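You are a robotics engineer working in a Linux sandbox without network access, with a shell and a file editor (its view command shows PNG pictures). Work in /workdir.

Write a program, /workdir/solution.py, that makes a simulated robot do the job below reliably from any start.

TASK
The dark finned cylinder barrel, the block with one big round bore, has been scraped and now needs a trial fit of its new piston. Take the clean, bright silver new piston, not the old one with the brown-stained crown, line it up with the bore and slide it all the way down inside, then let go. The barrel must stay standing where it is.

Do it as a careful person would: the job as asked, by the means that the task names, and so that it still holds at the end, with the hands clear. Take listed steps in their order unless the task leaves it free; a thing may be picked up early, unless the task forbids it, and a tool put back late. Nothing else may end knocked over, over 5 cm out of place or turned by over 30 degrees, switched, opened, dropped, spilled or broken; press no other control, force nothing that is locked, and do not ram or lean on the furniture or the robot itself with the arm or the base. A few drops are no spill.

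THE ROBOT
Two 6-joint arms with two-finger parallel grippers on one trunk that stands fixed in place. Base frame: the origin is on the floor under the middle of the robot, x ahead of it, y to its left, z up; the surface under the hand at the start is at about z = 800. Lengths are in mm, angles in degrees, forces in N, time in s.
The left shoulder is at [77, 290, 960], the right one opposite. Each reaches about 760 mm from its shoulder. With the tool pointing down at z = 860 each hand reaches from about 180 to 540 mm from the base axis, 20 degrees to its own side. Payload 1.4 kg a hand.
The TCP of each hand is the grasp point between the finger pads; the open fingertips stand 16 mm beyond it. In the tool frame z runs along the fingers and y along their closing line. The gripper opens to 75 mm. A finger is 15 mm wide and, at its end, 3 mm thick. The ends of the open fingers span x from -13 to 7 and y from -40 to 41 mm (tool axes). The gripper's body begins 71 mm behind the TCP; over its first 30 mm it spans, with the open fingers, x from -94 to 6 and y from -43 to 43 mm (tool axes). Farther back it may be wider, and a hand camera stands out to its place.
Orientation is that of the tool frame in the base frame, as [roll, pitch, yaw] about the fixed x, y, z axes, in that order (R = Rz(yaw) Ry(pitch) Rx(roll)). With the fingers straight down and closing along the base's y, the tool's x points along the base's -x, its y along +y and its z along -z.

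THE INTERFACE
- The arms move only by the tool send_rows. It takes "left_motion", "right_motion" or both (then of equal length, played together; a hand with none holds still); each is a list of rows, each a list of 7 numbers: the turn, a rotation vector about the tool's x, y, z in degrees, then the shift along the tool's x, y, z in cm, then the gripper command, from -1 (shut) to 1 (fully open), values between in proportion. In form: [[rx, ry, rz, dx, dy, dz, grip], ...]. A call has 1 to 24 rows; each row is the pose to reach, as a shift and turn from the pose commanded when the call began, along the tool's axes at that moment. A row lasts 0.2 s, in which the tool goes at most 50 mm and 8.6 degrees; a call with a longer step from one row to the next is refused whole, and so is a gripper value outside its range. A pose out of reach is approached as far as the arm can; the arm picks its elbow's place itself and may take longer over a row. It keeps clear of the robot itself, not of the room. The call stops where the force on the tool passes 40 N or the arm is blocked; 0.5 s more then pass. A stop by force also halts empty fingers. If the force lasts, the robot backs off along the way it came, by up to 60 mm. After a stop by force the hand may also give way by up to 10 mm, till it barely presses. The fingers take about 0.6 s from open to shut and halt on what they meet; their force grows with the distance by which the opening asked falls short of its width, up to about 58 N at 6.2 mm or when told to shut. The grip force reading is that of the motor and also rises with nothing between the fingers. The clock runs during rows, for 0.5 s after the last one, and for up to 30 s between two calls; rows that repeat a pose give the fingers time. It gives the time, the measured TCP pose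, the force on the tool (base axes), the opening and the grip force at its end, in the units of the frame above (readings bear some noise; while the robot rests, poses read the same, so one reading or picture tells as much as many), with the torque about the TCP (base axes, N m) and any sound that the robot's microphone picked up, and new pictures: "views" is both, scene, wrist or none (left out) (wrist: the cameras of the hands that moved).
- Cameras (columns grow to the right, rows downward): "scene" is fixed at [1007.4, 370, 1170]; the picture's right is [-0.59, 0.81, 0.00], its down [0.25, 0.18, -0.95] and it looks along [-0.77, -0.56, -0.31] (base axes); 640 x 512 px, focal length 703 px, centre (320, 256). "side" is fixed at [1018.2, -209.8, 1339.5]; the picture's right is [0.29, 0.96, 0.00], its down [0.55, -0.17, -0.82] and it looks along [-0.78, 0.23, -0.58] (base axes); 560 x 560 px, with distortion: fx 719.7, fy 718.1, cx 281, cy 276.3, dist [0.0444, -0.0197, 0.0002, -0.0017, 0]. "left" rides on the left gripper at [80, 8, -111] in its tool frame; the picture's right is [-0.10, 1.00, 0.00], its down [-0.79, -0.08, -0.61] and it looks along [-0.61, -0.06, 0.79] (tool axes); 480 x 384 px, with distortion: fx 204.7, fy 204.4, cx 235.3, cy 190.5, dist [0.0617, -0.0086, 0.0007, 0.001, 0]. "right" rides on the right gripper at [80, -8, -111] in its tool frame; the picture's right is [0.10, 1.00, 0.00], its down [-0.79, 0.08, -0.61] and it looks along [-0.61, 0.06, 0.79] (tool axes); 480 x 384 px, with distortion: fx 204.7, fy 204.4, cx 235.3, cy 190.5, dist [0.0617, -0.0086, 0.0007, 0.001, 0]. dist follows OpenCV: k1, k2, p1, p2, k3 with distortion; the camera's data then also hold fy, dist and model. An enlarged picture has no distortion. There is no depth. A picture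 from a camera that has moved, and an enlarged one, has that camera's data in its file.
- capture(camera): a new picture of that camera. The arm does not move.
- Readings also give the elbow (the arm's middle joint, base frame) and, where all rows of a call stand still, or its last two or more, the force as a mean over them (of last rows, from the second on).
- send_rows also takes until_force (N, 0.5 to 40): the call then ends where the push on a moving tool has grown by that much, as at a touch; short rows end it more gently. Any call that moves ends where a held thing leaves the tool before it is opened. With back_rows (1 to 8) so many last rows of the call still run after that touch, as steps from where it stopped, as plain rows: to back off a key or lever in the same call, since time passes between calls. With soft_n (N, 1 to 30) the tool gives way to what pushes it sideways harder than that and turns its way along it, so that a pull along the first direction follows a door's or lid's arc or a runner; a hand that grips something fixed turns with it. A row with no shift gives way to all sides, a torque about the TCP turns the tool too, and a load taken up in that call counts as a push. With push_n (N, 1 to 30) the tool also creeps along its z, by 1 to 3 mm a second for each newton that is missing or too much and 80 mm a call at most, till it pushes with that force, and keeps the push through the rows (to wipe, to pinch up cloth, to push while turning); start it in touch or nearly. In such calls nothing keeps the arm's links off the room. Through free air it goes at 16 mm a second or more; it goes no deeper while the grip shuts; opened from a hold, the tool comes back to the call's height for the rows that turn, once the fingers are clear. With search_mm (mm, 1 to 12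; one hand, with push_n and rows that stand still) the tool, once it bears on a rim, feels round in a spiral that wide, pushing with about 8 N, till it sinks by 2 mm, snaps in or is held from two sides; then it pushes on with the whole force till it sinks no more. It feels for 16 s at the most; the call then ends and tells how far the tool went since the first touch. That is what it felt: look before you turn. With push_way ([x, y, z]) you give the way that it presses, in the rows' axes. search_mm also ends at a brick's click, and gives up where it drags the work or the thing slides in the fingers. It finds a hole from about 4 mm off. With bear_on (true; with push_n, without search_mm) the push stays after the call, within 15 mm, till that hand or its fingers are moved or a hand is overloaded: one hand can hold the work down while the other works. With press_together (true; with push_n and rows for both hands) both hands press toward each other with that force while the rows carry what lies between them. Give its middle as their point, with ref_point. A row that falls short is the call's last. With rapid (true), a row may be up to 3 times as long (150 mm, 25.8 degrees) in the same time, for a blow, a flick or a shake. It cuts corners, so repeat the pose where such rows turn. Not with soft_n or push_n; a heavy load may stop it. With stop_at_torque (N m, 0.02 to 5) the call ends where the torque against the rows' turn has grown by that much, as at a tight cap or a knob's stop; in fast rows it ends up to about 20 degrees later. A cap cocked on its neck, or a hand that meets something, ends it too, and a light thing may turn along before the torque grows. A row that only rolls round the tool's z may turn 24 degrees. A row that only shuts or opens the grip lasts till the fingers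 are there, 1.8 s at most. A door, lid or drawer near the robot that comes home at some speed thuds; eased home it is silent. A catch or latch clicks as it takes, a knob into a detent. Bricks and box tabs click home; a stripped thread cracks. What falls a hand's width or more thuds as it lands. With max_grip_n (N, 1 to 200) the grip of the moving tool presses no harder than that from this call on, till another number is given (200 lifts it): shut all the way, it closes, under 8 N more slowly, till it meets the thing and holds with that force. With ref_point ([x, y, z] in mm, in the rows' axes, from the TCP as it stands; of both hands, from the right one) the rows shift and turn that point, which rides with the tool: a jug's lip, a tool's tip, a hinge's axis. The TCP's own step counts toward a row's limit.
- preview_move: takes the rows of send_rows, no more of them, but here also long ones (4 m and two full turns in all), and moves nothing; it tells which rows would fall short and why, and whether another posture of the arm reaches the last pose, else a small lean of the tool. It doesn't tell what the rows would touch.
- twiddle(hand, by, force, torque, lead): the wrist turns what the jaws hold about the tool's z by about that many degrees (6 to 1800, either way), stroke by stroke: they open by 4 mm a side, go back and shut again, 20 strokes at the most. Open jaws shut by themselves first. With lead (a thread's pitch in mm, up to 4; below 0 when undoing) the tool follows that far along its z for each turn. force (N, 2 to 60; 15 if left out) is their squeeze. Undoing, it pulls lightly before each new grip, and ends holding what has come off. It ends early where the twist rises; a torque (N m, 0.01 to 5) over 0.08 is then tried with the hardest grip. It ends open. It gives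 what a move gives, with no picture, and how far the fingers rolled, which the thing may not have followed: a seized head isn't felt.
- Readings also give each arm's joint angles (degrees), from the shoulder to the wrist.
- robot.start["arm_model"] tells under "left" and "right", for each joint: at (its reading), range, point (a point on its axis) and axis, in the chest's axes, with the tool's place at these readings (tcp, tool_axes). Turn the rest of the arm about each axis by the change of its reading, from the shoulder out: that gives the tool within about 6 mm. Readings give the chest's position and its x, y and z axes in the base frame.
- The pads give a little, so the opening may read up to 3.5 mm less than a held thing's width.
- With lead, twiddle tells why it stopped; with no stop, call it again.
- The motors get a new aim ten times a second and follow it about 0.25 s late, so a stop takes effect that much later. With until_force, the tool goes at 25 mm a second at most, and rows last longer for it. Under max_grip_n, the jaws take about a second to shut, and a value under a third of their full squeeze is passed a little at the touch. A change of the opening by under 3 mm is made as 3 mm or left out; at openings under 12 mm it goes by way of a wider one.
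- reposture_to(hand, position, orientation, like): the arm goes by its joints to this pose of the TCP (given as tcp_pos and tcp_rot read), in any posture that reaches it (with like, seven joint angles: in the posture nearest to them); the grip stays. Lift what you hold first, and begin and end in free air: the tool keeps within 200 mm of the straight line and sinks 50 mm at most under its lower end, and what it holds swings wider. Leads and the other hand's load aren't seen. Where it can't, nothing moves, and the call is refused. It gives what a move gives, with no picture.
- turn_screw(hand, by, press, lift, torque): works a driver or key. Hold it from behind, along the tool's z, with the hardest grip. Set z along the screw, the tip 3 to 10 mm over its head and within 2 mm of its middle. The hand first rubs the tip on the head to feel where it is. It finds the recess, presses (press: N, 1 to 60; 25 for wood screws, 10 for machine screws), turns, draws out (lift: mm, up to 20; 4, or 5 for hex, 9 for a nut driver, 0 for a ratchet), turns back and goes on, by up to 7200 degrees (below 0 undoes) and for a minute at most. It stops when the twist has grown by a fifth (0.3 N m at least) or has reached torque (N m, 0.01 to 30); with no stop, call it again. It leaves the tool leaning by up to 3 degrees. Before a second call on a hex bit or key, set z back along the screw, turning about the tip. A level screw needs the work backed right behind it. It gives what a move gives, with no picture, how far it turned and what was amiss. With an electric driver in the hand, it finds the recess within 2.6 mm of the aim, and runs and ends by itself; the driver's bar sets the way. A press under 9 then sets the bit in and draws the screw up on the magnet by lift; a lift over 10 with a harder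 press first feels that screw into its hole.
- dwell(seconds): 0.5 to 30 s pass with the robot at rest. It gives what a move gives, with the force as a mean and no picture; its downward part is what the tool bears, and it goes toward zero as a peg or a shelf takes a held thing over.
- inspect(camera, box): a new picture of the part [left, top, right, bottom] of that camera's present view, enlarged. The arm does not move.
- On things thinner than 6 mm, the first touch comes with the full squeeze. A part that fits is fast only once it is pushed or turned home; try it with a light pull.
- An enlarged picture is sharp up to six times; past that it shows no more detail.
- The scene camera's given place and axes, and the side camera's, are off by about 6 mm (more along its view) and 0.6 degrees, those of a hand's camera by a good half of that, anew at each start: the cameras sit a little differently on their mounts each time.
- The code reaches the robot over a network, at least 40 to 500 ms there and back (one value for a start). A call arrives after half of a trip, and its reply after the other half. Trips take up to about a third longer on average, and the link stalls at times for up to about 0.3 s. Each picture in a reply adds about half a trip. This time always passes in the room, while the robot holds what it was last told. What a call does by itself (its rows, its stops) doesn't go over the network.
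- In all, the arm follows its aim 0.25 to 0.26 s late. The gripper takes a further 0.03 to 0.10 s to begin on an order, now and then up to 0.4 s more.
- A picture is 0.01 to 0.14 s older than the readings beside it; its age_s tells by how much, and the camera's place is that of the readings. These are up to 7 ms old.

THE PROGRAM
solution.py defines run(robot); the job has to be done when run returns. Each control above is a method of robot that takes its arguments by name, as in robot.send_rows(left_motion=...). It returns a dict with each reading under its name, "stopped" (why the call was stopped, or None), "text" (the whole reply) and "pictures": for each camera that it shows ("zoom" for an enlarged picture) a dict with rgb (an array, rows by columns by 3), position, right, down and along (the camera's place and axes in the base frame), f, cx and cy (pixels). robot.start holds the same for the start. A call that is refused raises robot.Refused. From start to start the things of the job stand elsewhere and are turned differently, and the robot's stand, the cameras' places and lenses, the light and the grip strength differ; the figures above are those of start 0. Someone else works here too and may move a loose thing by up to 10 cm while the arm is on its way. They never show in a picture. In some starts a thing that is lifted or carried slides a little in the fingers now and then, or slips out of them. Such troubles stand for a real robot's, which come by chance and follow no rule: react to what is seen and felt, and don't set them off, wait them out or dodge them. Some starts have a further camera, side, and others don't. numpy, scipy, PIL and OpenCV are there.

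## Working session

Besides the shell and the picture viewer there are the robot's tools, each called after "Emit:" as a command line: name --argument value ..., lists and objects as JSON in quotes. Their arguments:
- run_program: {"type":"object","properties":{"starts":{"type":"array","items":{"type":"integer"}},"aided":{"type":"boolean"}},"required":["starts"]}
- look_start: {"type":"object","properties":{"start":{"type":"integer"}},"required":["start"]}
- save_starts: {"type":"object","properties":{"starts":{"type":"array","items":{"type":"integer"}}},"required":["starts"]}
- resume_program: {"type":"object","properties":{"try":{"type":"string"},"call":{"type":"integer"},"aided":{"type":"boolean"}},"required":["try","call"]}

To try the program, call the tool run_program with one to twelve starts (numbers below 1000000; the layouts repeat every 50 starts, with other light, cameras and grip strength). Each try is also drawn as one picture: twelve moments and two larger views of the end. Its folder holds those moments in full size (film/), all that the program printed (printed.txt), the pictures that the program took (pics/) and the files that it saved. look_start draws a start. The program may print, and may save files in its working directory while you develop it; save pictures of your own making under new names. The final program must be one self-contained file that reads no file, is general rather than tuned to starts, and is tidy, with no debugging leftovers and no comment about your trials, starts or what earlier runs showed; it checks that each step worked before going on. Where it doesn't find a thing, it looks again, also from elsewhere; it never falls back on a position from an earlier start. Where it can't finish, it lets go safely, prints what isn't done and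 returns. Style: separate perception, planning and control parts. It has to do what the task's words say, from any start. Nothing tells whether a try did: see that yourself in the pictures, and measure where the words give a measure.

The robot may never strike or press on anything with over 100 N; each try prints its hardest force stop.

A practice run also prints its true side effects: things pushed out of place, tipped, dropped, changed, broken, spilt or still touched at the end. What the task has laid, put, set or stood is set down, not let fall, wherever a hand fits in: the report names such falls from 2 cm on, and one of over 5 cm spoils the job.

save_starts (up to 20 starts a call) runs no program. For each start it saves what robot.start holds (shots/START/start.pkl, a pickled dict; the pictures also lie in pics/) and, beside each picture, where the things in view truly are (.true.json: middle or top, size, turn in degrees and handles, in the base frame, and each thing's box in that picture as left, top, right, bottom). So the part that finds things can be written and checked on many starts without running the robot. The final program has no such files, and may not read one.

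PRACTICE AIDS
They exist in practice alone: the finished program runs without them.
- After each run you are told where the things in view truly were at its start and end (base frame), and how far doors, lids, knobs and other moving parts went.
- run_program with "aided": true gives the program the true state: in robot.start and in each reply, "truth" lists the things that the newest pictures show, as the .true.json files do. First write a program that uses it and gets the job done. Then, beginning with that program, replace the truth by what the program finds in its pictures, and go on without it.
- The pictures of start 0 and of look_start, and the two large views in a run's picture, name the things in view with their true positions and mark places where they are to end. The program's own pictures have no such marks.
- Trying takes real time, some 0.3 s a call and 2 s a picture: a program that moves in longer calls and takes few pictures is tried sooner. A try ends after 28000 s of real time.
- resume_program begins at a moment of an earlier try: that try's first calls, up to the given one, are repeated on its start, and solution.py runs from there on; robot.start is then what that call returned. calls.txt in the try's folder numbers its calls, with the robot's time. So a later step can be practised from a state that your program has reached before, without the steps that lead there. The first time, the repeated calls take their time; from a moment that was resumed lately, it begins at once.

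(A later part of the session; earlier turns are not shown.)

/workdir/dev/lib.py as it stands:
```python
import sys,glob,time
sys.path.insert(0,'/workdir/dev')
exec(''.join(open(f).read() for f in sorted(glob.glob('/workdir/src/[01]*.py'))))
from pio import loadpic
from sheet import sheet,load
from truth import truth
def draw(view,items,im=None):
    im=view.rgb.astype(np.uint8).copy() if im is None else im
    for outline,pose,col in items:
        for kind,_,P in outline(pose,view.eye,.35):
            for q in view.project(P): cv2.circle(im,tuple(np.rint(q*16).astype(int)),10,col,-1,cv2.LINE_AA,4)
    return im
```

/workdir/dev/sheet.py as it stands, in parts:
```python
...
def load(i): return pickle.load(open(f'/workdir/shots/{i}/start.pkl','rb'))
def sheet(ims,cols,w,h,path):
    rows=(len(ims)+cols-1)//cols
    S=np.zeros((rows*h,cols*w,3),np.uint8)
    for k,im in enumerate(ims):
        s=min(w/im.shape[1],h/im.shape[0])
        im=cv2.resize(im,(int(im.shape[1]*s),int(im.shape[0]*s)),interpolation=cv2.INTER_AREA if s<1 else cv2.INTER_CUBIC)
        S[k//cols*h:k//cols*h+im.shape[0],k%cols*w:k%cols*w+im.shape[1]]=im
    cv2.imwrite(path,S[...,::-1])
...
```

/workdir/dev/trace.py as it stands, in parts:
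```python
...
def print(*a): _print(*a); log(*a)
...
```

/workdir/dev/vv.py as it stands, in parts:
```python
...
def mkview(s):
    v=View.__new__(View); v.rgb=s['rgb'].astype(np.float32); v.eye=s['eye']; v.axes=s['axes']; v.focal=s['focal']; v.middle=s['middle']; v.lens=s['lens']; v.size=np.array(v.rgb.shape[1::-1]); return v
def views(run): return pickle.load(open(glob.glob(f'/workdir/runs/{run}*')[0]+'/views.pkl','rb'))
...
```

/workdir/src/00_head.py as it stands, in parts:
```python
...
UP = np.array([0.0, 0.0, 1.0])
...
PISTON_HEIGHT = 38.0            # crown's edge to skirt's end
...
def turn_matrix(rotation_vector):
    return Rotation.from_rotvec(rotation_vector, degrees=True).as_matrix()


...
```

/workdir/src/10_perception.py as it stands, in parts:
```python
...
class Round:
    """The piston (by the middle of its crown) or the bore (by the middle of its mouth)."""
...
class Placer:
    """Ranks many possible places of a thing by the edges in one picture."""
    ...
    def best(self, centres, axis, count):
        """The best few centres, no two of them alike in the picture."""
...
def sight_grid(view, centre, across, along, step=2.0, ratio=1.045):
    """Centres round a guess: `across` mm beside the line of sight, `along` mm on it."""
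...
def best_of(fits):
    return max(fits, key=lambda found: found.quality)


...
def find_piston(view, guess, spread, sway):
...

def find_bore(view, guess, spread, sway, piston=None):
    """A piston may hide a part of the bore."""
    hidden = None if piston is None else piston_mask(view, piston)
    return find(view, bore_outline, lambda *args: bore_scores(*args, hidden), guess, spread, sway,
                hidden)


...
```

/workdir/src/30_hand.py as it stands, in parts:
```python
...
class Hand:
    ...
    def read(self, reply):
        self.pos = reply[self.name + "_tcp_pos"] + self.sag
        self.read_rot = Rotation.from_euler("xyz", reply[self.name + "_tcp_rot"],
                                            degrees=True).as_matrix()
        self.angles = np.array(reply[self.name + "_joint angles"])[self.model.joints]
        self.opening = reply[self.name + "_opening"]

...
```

View /workdir/dev/s.png

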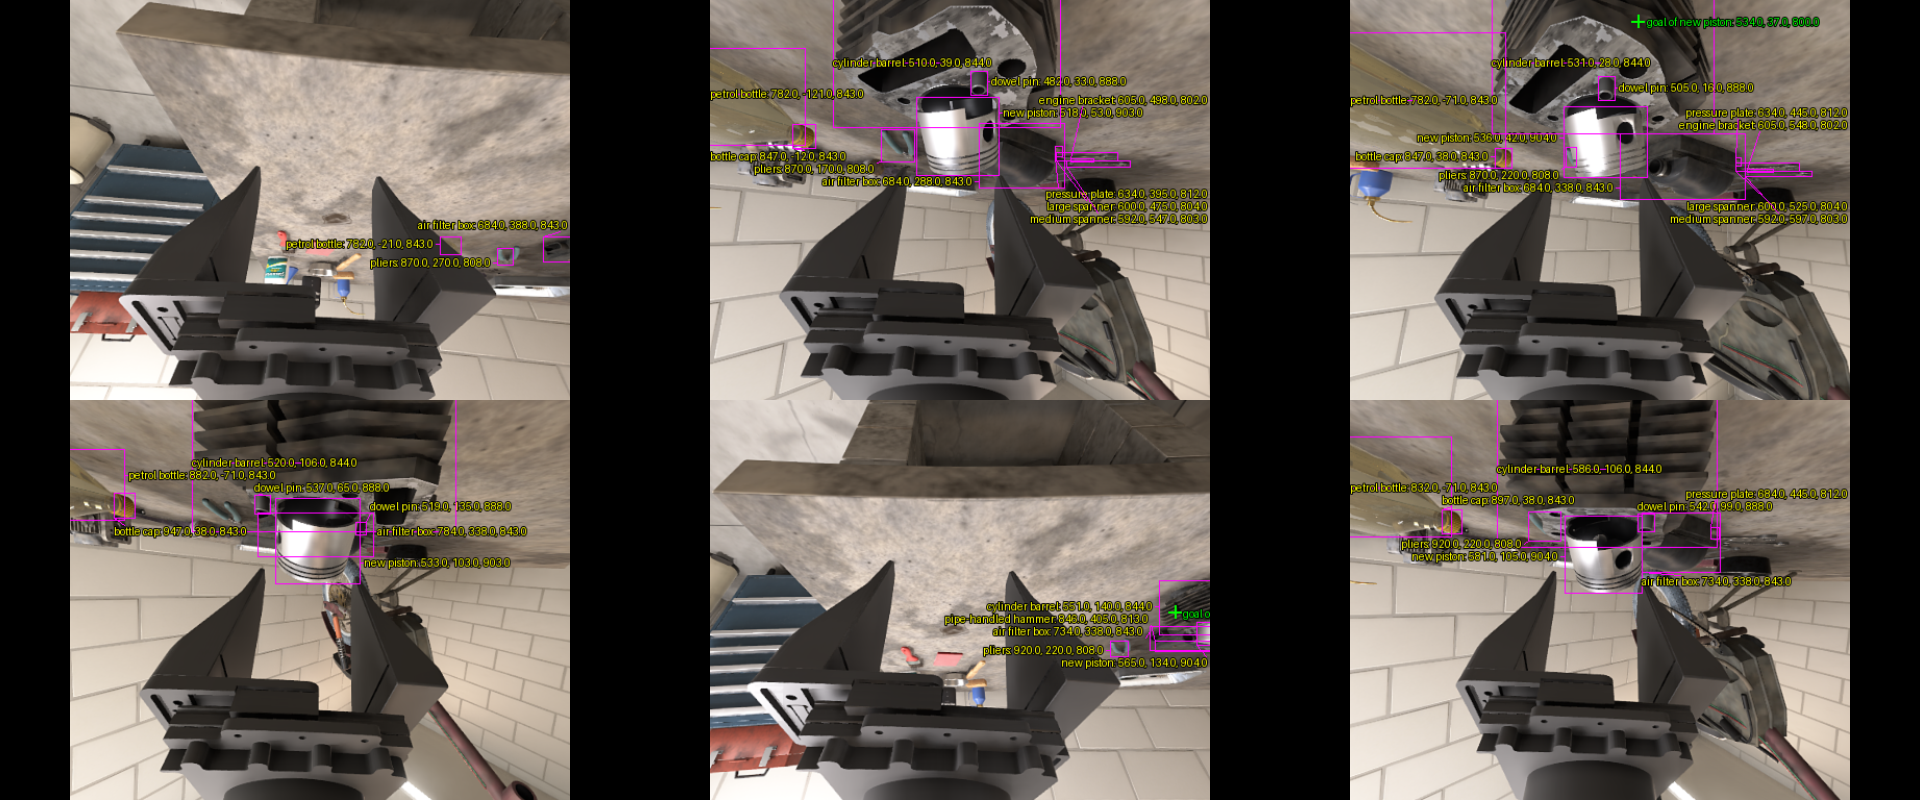

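```bash
cd /workdir && python - <<'EOF'
p='src/10_perception.py'; s=open(p).read()
s=s.replace('''def find_bore(view''','''def find_piston_on(view, mouth):
    """A piston that rests on the bore's mouth, leaning any way."""
    placer = Placer(view, piston_scores, mouth, 1.2)
    leans = np.arange(-24.0, 25.0, 6.0)
    placings = []
    for axis in turn_matrix([(a, b, 0) for a in leans for b in leans if np.hypot(a, b) < 27]) @ UP:
        placings += placer.best(sight_grid(view, mouth + PISTON_HEIGHT * axis, 12, 10), axis, 1)
    placings.sort(key=lambda placing: -placing.quality)
    return best_of([find_piston(view, placing, 6, 4) for placing in placings[:3]])


def find_bore(view''')
open(p,'w').write(s)
EOF
cat > dev/t20.py <<'EOF'
exec(open('/workdir/dev/vv.py').read().split("if __name__")[0])
import time
ims=[]
for n in (47,49,5,2):
    s=[s for s in pickle.load(open(f'/workdir/runs/052_start{n}/views.pkl','rb')) if s['tag']=='piston' and s['sway']==20][0]; v=mkview(s)
    g=Round(*s['guess']); t=time.time(); r=find_piston_on(v,g.foot); print(r.foot-g.foot,np.degrees(r.axis[:2]),r.quality,time.time()-t)
    ims.append(draw(v,[(piston_outline,r,(255,0,0))]))
sheet(ims,4,480,384,'/workdir/dev/s.png')
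EOF
python dev/t20.py
```

```text
[-2.72807364  0.80019502 -2.48957941] [21.33038885 -5.80013938] 0.6806478536288295 2.730206251144409
[ 8.17755679  4.46370791 -4.33778989] [-30.85435147 -18.03635028] 0.34531385485448846 5.642739295959473
[ 0.0873489  -7.96587884  0.27319856] [ 1.61819931 36.39931854] 0.38749385556025284 4.554882287979126
[-6.38637375  2.57295466 -8.03721401] [-24.05505486  16.33488817] 0.3697066877111003 5.047891855239868
```

View /workdir/dev/s.png

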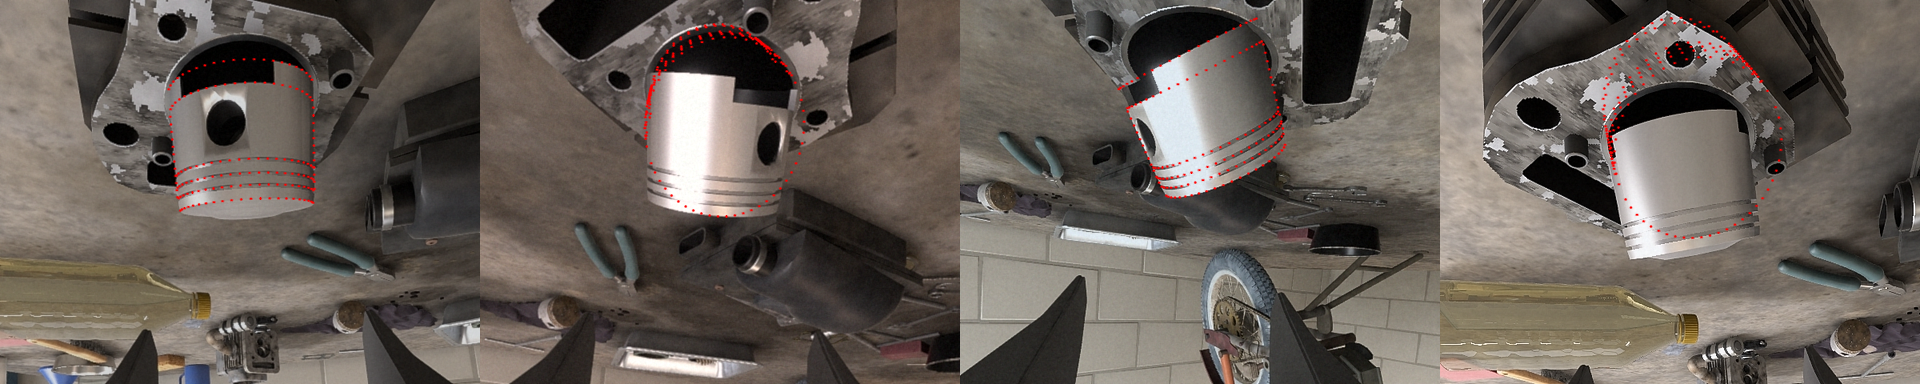

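```bash
cd /workdir && wc -l src/*.py && cat src/00_head.py src/10_perception.py
```

```text
   64 src/00_head.py
  471 src/10_perception.py
  180 src/20_planning.py
  227 src/30_hand.py
  319 src/40_job.py
 1261 total
"""Trial fit of the new piston in the cylinder barrel.

Lengths are in mm, angles in degrees, forces in N; places are in the base frame.
"""
import copy
from dataclasses import dataclass
from typing import Callable

import cv2
import numpy as np
from scipy.ndimage import uniform_filter1d
from scipy.spatial.transform import Rotation

UP = np.array([0.0, 0.0, 1.0])

BENCH_Z = 800.0
PISTON_RADIUS = 25.15
CROWN_RADIUS = 24.75
PISTON_HEIGHT = 38.0            # crown's edge to skirt's end
NOTCH_DEPTH = 32.05             # crown's edge to the notches in the skirt
RING_DEPTHS = (4.0, 7.45, 11.45)
BORE_RADIUS = 25.0
BARREL_HEIGHT = 88.0
CROWN_Z = BENCH_Z + PISTON_HEIGHT
DECK_Z = BENCH_Z + BARREL_HEIGHT
WORK_X, WORK_Y = (330.0, 820.0), (-380.0, 380.0)    # the part of the bench that is searched

# A fingertip's outline in tool axes, y counted from the pad's face.
FINGER_EDGES = (((5.3, 6.5, -4.0), (5.3, 3.3, 15.0)),
                ((5.3, 2.8, 16.0), (5.3, 0.8, 16.0)),
                ((3.0, 0.0, 15.8), (-3.8, 0.0, 14.4)),
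                ((-4.5, 0.0, 14.0), (-14.0, 0.0, 5.0)))

GOOD_FIT = 0.58
FAIR_FIT = 0.42


def unit(v):
    return v / np.linalg.norm(v, axis=-1, keepdims=True)


def flat(v):
    return v * [1.0, 1.0, 0.0]


def turn_matrix(rotation_vector):
    return Rotation.from_rotvec(rotation_vector, degrees=True).as_matrix()


def turn_vector(matrix):
    return Rotation.from_matrix(matrix).as_rotvec(degrees=True)


def turn_between(a, b):
    """The shortest rotation vector that takes the unit vector a to b."""
    normal = np.cross(a, b)
    sine = np.linalg.norm(normal)
    return normal / max(sine, 1e-9) * np.degrees(np.arctan2(sine, a @ b))


def angle_between(a, b):
    return np.linalg.norm(turn_between(a, b))


# ---------------------------------------------------------------- perception

class View:
    """A picture together with its camera."""

    def __init__(self, picture):
        self.rgb = np.asarray(picture["rgb"], np.float32)
        self.eye = np.array(picture["position"], float)
        self.axes = np.array([picture[k] for k in ("right", "down", "along")], float)
        self.focal = np.array([picture["f"], picture.get("fy", picture["f"])], float)
        self.middle = np.array([picture["cx"], picture["cy"]], float)
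        self.lens = np.array(picture.get("dist", np.zeros(5)), float)
        self.size = np.array(self.rgb.shape[1::-1])

    def project(self, points):
        """Pixels of points; those behind or far beside the camera land outside the picture."""
        local = (points - self.eye) @ self.axes.T
        depth = np.maximum(local[..., 2], 1e-3)
        x, y = np.clip(local[..., 0] / depth, -2, 2), np.clip(local[..., 1] / depth, -2, 2)
        if self.lens.any():
            k1, k2, p1, p2, k3 = self.lens
            r2 = x * x + y * y
            gain = 1 + r2 * (k1 + r2 * (k2 + r2 * k3))
            x, y = (x * gain + 2 * p1 * x * y + p2 * (r2 + 2 * x * x),
                    y * gain + 2 * p2 * x * y + p1 * (r2 + 2 * y * y))
        return np.stack([x, y], -1) * self.focal + self.middle

    def shows(self, pixels):
        return np.all((pixels >= 1) & (pixels <= self.size - 2), axis=-1)

    def scale_at(self, point):
        """Pixels to a mm."""
        return self.focal[0] / np.maximum((point - self.eye) @ self.axes[2], 1.0)

    def placed(self, eye, axes):
        """The same picture and lens with the camera at another place."""
        view = copy.copy(self)
        view.eye, view.axes = eye, axes
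        return view

    def box_round(self, point, span):
        """The part of the picture that shows `span` mm round a point, or None."""
        middle = self.project(point)
        if not self.shows(middle):
            return None
        half = np.minimum(self.size / 2, self.size / self.size[1] * span / 2 * self.scale_at(point))
        middle = np.clip(middle, half, self.size - half)
        return [int(round(v)) for v in (*(middle - half), *(middle + half))]


def sample(image, pixels):
    pixels = pixels.astype(np.float32)
    return cv2.remap(image, pixels, None, cv2.INTER_LINEAR, borderMode=cv2.BORDER_REPLICATE)


def lookup(image, pixels, *layer):
    columns = np.clip(np.rint(pixels[..., 0]), 0, image.shape[1] - 1).astype(int)
    rows = np.clip(np.rint(pixels[..., 1]), 0, image.shape[0] - 1).astype(int)
    return image[(rows, columns, *layer)]


def curve_normals(pixels):
    tangent = np.gradient(pixels, axis=-2) + 1e-9
    return unit(tangent[..., ::-1] * [-1, 1])


@dataclass
class Round:
    """The piston (by the middle of its crown) or the bore (by the middle of its mouth)."""
    centre: np.ndarray
    axis: np.ndarray
    quality: float = 0.0

    @property
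    def foot(self):
        """The middle of the piston's lower end."""
        return self.centre - PISTON_HEIGHT * self.axis

    def facing(self, eye):
        """Two directions across the axis, the first toward the eye, and the eye's distance."""
        toward = eye - self.centre
        toward = toward - (toward @ self.axis)[..., None] * self.axis
        return unit(toward), np.cross(self.axis, unit(toward)), np.linalg.norm(toward, axis=-1)

    def points(self, eye, angles, depths, radius):
        """Points on a cylinder round the axis; angle 0 (radians) faces the eye."""
        front, side, _ = self.facing(eye)
        angles, depths = np.broadcast_arrays(angles, depths)
        ring = (np.cos(angles)[..., None] * front[..., None, :]
                + np.sin(angles)[..., None] * side[..., None, :])
        return self.centre[..., None, :] + radius * ring - depths[..., None] * self.axis

    def nudged(self, step, eye):
        front, side, _ = self.facing(eye)
        axis = unit(self.axis + np.radians(step[3]) * front + np.radians(step[4]) * side)
        return Round(self.centre + step[:3], axis)


def piston_outline(piston, eye, density, rings=RING_DEPTHS):
    """The piston's visible curves, as (kind, weight in the quality, points)."""
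    def arc(start, end, depth, radius=PISTON_RADIUS):
        count = max(3, int(abs(end - start) * radius * density))
        return piston.points(eye, np.linspace(start, end, count), depth, radius)

    limb = np.arccos(PISTON_RADIUS / np.maximum(piston.facing(eye)[2], 26.0))[..., None]
    height = unit(eye - np.mean(np.atleast_2d(piston.centre), axis=0)) @ piston.axis
    flank = np.linspace(5.0, NOTCH_DEPTH - 1, max(3, int(36 * density)))
    curves = [("edge", 1.0, piston.points(eye, side * limb, flank, PISTON_RADIUS))
              for side in (-1, 1)]
    curves.append(("edge", 1.0, arc(-1.3, 1.3, 0.0, CROWN_RADIUS)))
    if height > 0.2:
        curves.append(("edge", 1.0, arc(1.5, 2 * np.pi - 1.5, 0.0, CROWN_RADIUS)))
    curves += [("edge", 0.5, arc(-1.25, 1.25, depth)) for depth in (NOTCH_DEPTH, PISTON_HEIGHT)]
    curves += [("line", 1.0, arc(-1.25, 1.25, depth)) for depth in rings]
    return curves


def plain_piston_outline(piston, eye, density):
    """The rings help to know the piston, but their glints would skew a fine fit."""
    return piston_outline(piston, eye, density, rings=())


def bore_outline(bore, eye, density):
    angles = np.linspace(-np.pi, np.pi, int(240 * density), endpoint=False)
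    return [("rim", 1.0, bore.points(eye, angles, 0.0, BORE_RADIUS))]


def finger_outline(rot, opening):
    """The outline of the fingertips as their own camera sees it, for a TCP given as a Round."""
    def outline(tcp, eye, density):
        curves = []
        for side in (-1, 1):
            for start, end in FINGER_EDGES:
                count = max(3, int(1.5 * density * np.linalg.norm(np.subtract(end, start))))
                edge = (np.linspace(start, end, count) + [0, opening / 2, 0]) * [1, side, 1]
                curves.append(("rim", 1.0, tcp.centre[..., None, :] + edge[::side] @ rot.T))
        return curves
    return outline


def piston_mask(view, piston, margin=1.0):
    """Nonzero where the piston hides what lies behind it."""
    angles = np.linspace(-np.pi, np.pi, 60)
    ends = [piston.points(view.eye, angles, depth, PISTON_RADIUS + margin)
            for depth in (-margin, PISTON_HEIGHT + margin)]
    hull = cv2.convexHull(np.rint(view.project(np.vstack(ends))).astype(np.int32))
    return cv2.fillConvexPoly(np.zeros(view.rgb.shape[:2], np.uint8), hull, 1)


def match_curve(view, image, kind, points, reach, hidden):
    """Seeks a curve in the picture, within `reach` mm to either side of where it is expected.

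    Gives its pixels, normals, the offsets found (px) and how clear each is (0 to 1).
    """
    pixels = view.project(points)
    normals = curve_normals(pixels)
    scale = float(np.mean(view.scale_at(points)))
    step = max(0.5, reach * scale / 12)
    half = max(1, round((1.1 * scale if kind == "line" else max(1.0, 0.3 * scale)) / step))
    count = int(np.ceil(reach * scale / step)) + 1
    offsets = np.arange(-count - half, count + half + 1) * step
    profile = sample(image, pixels[:, None] + offsets[:, None] * normals[:, None])
    profile = uniform_filter1d(profile, 3 if kind == "rim" else 5, axis=0, mode="nearest")
    inner, between, outer = profile[:, :-2 * half], profile[:, half:-half], profile[:, 2 * half:]
    level = (inner + outer).mean(-1) / 2
    if kind == "line":
        response = (np.minimum(inner, outer) + (inner + outer) / 2 - 2 * between).mean(-1) / 2
        clarity = response / (0.06 * level + 2)
    elif kind == "rim":
        response = (outer - inner).mean(-1)
        clarity = response / (0.5 * level + 4)
    else:
        response = np.sqrt(((outer - inner) ** 2).mean(-1))
        clarity = response / (0.06 * level + 2)
    offsets = offsets[half:-half]
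    peak = (response[:, 1:-1] >= response[:, :-2]) & (response[:, 1:-1] > response[:, 2:])
    clarity = np.where(peak, np.maximum(clarity[:, 1:-1], 0), 0)
    nearness = np.exp(-0.5 * (offsets[1:-1] / (0.7 * reach * scale)) ** 2)
    best = np.argmax(np.sqrt(clarity) * nearness, axis=1)
    rows = np.arange(len(best))
    before, at, after = (response[rows, best + k] for k in range(3))
    shift = 0.5 * (before - after) / np.minimum(before - 2 * at + after, -1e-6)
    clarity = clarity[rows, best] ** 2
    seen = view.shows(pixels)
    if hidden is not None:
        seen &= lookup(hidden, pixels) == 0
    return (pixels, normals, offsets[best + 1] + step * np.clip(shift, -1, 1),
            clarity / (1 + clarity), seen)


def fit(view, outline, guess, hidden=None, sway=6.0, slack=100.0,
        reaches=(3, 3, 2, 2, 1.4, 1.0, 0.7, 0.7)):
    """Draws a guess onto the edges in the picture.

    `sway` is how far the guess's axis may be off, `slack` how far its centre.
    """
    scale = view.scale_at(guess.centre)
    image = cv2.GaussianBlur(view.rgb, (0, 0), max(0.6, 0.18 * scale))
    pose = guess
    for reach in reaches:
        curves = outline(pose, view.eye, 0.8)
        matches = [match_curve(view, image, kind, points, max(reach, 1.5 / scale), hidden)
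                   for kind, _, points in curves]
        pixels, normals, offsets, clarity, seen = map(np.concatenate, zip(*matches))
        slopes = []
        for step in np.eye(5) * 0.01:
            moved = outline(pose.nudged(step, view.eye), view.eye, 0.8)
            moved = np.concatenate([points for _, _, points in moved])
            if len(moved) != len(pixels):
                return Round(pose.centre, pose.axis)
            slopes.append(((view.project(moved) - pixels) * normals).sum(1) / 0.01)
        slopes, misses = np.array(slopes).T / scale, offsets / scale
        front, side, _ = pose.facing(view.eye)
        lean = np.degrees([(guess.axis - pose.axis) @ front, (guess.axis - pose.axis) @ side])
        spread = max(0.3 * reach, 0.5 / scale)
        damping = np.diag((3 * spread / np.array([slack] * 3 + [sway] * 2)) ** 2)
        pull = damping @ np.r_[guess.centre - pose.centre, lean]
        step = np.zeros(5)
        for width in (3, 2, 1, 1, 1):
            weights = seen * clarity / (1 + ((misses - slopes @ step) / width / spread) ** 2) ** 2
            step = np.linalg.solve(slopes.T * weights @ slopes + damping,
                                   slopes.T * weights @ misses + pull)
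        pose = pose.nudged(step, view.eye)
        if not 0.6 < view.scale_at(pose.centre) / scale < 1.6:
            return Round(guess.centre, guess.axis)
    share = seen * np.concatenate([np.full(len(points), weight) for _, weight, points in curves])
    agreement = clarity * np.exp(-0.5 * ((misses - slopes @ step) / spread) ** 2)
    pose.quality = float(agreement @ (share > 0) / max(share.sum(), 0.3 * len(share)))
    return pose


def edge_maps(view, scale, tolerance):
    """How clear an edge runs near each pixel, for 16 directions of rising brightness."""
    grey = cv2.GaussianBlur(view.rgb.mean(2), (0, 0), max(0.6, 0.35 * scale))
    gy, gx = np.gradient(grey * max(1.0, 0.6 * scale))
    contrast = np.hypot(gx, gy) / (0.03 * grey + 1.5)
    strength = contrast ** 2 / (1 + contrast ** 2)
    direction = np.arctan2(gy, gx)
    width = 2 * max(1, round(tolerance * scale)) + 1
    disc = cv2.getStructuringElement(cv2.MORPH_ELLIPSE, (width, width))
    layers = [strength * np.maximum(np.cos(direction - k * np.pi / 8), 0) ** 8 for k in range(16)]
    layers = [cv2.blur(cv2.dilate(layer.astype(np.float32), disc), (3, 3)) for layer in layers]
    return grey, np.stack(layers, -1)


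def edge_support(view, maps, kind, points):
    """For each of many placings of a curve, how well the edges run along it."""
    pixels = view.project(points)
    normals = curve_normals(pixels)
    way = np.rint(np.arctan2(normals[..., 1], normals[..., 0]) * 8 / np.pi).astype(int)
    along, against, left, right = (lookup(maps, pixels, (way + k) % 16) for k in (0, 8, 4, 12))
    if kind == "edge":
        along = np.maximum(along, against)
    elif kind == "line":
        along = (along + against) / 2
    elif kind == "rim":
        along = along - 0.3 * against
    return (along - 0.5 * np.maximum(left, right)) * view.shows(pixels), pixels


def piston_colours(view, piston):
    """The colours of the crown and of the skirt."""
    crown = piston.points(view.eye, np.linspace(-1.5, 1.5, 8), 0.0, 12.0)
    skirt = piston.points(view.eye, np.tile(np.linspace(-1.1, 1.1, 6), 2),
                          np.repeat([16.0, 28.0], 6), PISTON_RADIUS)
    return [np.median(lookup(view.rgb, view.project(points)), axis=-2) for points in (crown, skirt)]


def crown_is_clean(view, piston):
    """A stained crown is darker and browner than the skirt, whatever the light."""
    crown, skirt = piston_colours(view, piston)
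    red, _, blue = (crown + 1) / (skirt + 1)
    return blue > 0.7 and blue > 0.85 * red


def mouth_is_clear(view, bore):
    """A crown that hangs in the bore shines behind the near rim; a seated one is out of sight."""
    grey = view.rgb.mean(2)
    arcs = [bore.points(view.eye, middle + np.linspace(-0.55, 0.55, 15), 0.0, 20.0)
            for middle in (0.0, np.pi)]
    near, far = np.median(lookup(grey, view.project(np.array(arcs))), axis=1)
    level = np.percentile(grey, 70)
    return bore.quality > FAIR_FIT and far < 0.45 * level and near < 1.5 * far + 0.05 * level


def clutter(view, spot):
    """How strong the edges are round a spot on the bench; bare bench gives little."""
    angles = np.linspace(-np.pi, np.pi, 120)
    pixels = view.project(np.stack([Round(spot, UP).points(view.eye, angles, 0.0, radius)
                                    for radius in np.arange(5.0, 60.0, 3.0)]))
    grey = sample(cv2.GaussianBlur(view.rgb.mean(2), (0, 0), 1.0), pixels)
    unseen = 1 - view.shows(pixels).mean()
    return unseen + np.percentile(np.abs(np.diff(grey, axis=0)), 98) / (np.median(grey) + 1)


def piston_scores(view, grey, maps, placings):
    curves = piston_outline(placings, view.eye, 0.16)
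    weights = (1.5, 1.5) + tuple(weight for _, weight, _ in curves[2:])
    support = sum(weight * edge_support(view, maps, kind, points)[0].mean(1)
                  for weight, (kind, _, points) in zip(weights, curves)) / sum(weights)
    for colour in piston_colours(view, placings):
        brightness = colour.mean(1) / np.percentile(grey, 70)
        tint = np.ptp(colour, axis=1) / (colour.max(1) + 1)
        support -= np.maximum(0.5 - brightness, 0) + np.maximum(tint - 0.25, 0)
    return support


def bore_scores(view, grey, maps, placings, hidden=None):
    (kind, _, points), = bore_outline(placings, view.eye, 0.15)
    support, pixels = edge_support(view, maps, kind, points)
    angles = np.linspace(-np.pi, np.pi, 16, endpoint=False)
    inside = view.project(placings.points(view.eye, angles, 0.0, np.tile([[19.0], [9.0]], (8, 1))))
    light = np.clip(4 * lookup(grey, inside) / np.percentile(grey, 70) - 0.5, 0, 1)
    open_rim = 1.0 if hidden is None else lookup(hidden, pixels) == 0
    open_inside = 1.0 if hidden is None else lookup(hidden, inside) == 0
    return (support * open_rim).mean(1) - (light * open_inside).mean(1)


class Placer:
    """Ranks many possible places of a thing by the edges in one picture."""

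    def __init__(self, view, scores, near, tolerance):
        self.view, self.scores, self.tolerance = view, scores, tolerance
        self.grey, self.maps = edge_maps(view, float(view.scale_at(near)), tolerance)

    def best(self, centres, axis, count):
        """The best few centres, no two of them alike in the picture."""
        view = self.view
        centres = centres[view.shows(view.project(centres))]
        if not len(centres):
            return []
        values = np.concatenate([self.scores(view, self.grey, self.maps, Round(part, axis))
                                 for part in np.array_split(centres, len(centres) // 4000 + 1)])
        pixels, scales = view.project(centres), view.scale_at(centres)
        found = []
        while len(found) < count and np.isfinite(values.max()):
            k = np.argmax(values)
            found.append(Round(centres[k], axis, float(values[k])))
            alike = np.linalg.norm(pixels - pixels[k], axis=1) < 8 * self.tolerance * scales[k]
            values[alike] = -np.inf
        return found


def bench_grid(height, step=2.5):
    x, y = np.meshgrid(np.arange(*WORK_X, step), np.arange(*WORK_Y, step))
    return np.column_stack([x.ravel(), y.ravel(), np.full(x.size, height)])


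def sight_grid(view, centre, across, along, step=2.0, ratio=1.045):
    """Centres round a guess: `across` mm beside the line of sight, `along` mm on it."""
    distance = np.linalg.norm(centre - view.eye)
    sight = (centre - view.eye) / distance
    side = unit(np.cross(sight, view.axes[1]))
    offsets = np.arange(-across, across + step / 2, step)
    a, b = (v.reshape(-1, 1) for v in np.meshgrid(offsets, offsets))
    rays = unit(distance * sight + a * side + b * np.cross(sight, side))
    count = int(round(along / distance / (ratio - 1)))
    return np.concatenate([view.eye + rays * distance * ratio ** k
                           for k in range(-count, count + 1)])


def best_of(fits):
    return max(fits, key=lambda found: found.quality)


def find(view, outline, scores, guess, spread, sway, hidden=None):
    """The best fit near a guess, sought ever more widely till one is good."""
    best = fit(view, outline, guess, hidden, sway)
    if best.quality > GOOD_FIT:
        return best
    placer = Placer(view, scores, guess.centre, 1.2)
    placings = placer.best(sight_grid(view, guess.centre, spread, spread), guess.axis, 3)
    best = best_of([best] + [fit(view, outline, placing, hidden, sway) for placing in placings])
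    for placing in placings[:2]:
        if best.quality > GOOD_FIT:
            break
        nearby = sight_grid(view, placing.centre, 6, 0.06 * np.linalg.norm(guess.centre - view.eye))
        leans = [guess.nudged([0, 0, 0, a * sway, b * sway], view.eye).axis
                 for a in (-0.7, 0, 0.7) for b in (-0.7, 0, 0.7)]
        leaning = [found for axis in leans for found in placer.best(nearby, axis, 1)]
        leaning.sort(key=lambda found: -found.quality)
        best = best_of([best] + [fit(view, outline, found, hidden, sway) for found in leaning[:3]])
    return best


def find_piston(view, guess, spread, sway):
    best = find(view, piston_outline, piston_scores, guess, spread, sway)
    ring_pitch = np.mean(np.diff(RING_DEPTHS)) * best.axis
    if best.quality < GOOD_FIT:
        shifted = [Round(best.centre + k * ring_pitch, best.axis) for k in (-1, 1)]
        best = best_of([best] + [fit(view, piston_outline, each, sway=sway) for each in shifted])
    fine = fit(view, plain_piston_outline, best, sway=sway, reaches=(1.4, 1.0, 0.7, 0.7, 0.5))
    return Round(fine.centre, fine.axis, best.quality)


def find_new_piston(view, guess, spread, sway):
    piston = find_piston(view, guess, spread, sway)
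    return piston if crown_is_clean(view, piston) else Round(piston.centre, piston.axis)


def find_piston_on(view, mouth):
    """A piston that rests on the bore's mouth, leaning any way."""
    placer = Placer(view, piston_scores, mouth, 1.2)
    leans = np.arange(-24.0, 25.0, 6.0)
    placings = []
    for axis in turn_matrix([(a, b, 0) for a in leans for b in leans if np.hypot(a, b) < 27]) @ UP:
        placings += placer.best(sight_grid(view, mouth + PISTON_HEIGHT * axis, 12, 10), axis, 1)
    placings.sort(key=lambda placing: -placing.quality)
    return best_of([find_piston(view, placing, 6, 4) for placing in placings[:3]])


def find_bore(view, guess, spread, sway, piston=None):
    """A piston may hide a part of the bore."""
    hidden = None if piston is None else piston_mask(view, piston)
    return find(view, bore_outline, lambda *args: bore_scores(*args, hidden), guess, spread, sway,
                hidden)


def follow_bore(view, bore, piston):
    """A finer place for a known, upright bore of which the piston hides much."""
    return fit(view, bore_outline, Round(bore.centre, UP), piston_mask(view, piston), 0.2, 2.0)


def find_fingers(view, pos, rot, opening):
    """Where the TCP lies by the fingertips in the hand's own picture."""
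    outline = finger_outline(rot, opening)

    def scores(view, grey, maps, placings):
        return np.mean([edge_support(view, maps, kind, points)[0].mean(1)
                        for kind, _, points in outline(placings, view.eye, 0.3)], axis=0)

    centres = sight_grid(view, pos, 14, 18, step=1.0, ratio=1.015)
    placings = Placer(view, scores, pos, 0.5).best(centres, rot[:, 2], 2)
    return best_of([fit(view, outline, placing, reaches=(2, 1.4, 1.0, 0.7, 0.7))
                    for placing in placings])


@dataclass
class Sought:
    """A thing to look for on the bench."""
    name: str
    height: float
    scores: Callable
    find: Callable

    def seek(self, camera, sway, rises=(0.0,)):
        """Ranks places in a whole picture and checks them in close-ups; None if none holds.

        `rises` are further heights to try, for a camera whose lean is not well known.
        """
        view = camera.picture()
        grid = np.vstack([bench_grid(self.height + rise) for rise in rises])
        best = Round(grid.mean(0), UP)
        for placing in Placer(view, self.scores, best.centre, 1.5).best(grid, UP, 4):
            close_up = camera.close_up(placing.centre, 120)
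            best = best_of([best, self.find(close_up, placing, 10, sway)])
            if best.quality > GOOD_FIT:
                break
        return best if best.quality > FAIR_FIT else None

    def grounded(self, found, eye):
        """Weighs the distance told by the thing's size against that told by its known height."""
        sight = unit(found.centre - eye)
        place = found.centre + sight[2] * sight * (self.height - found.centre[2])
        return flat(place) + self.height * UP


NEW_PISTON = Sought("the new piston", CROWN_Z, piston_scores, find_new_piston)
BORE = Sought("the barrel's bore", DECK_Z, bore_scores, find_bore)
```

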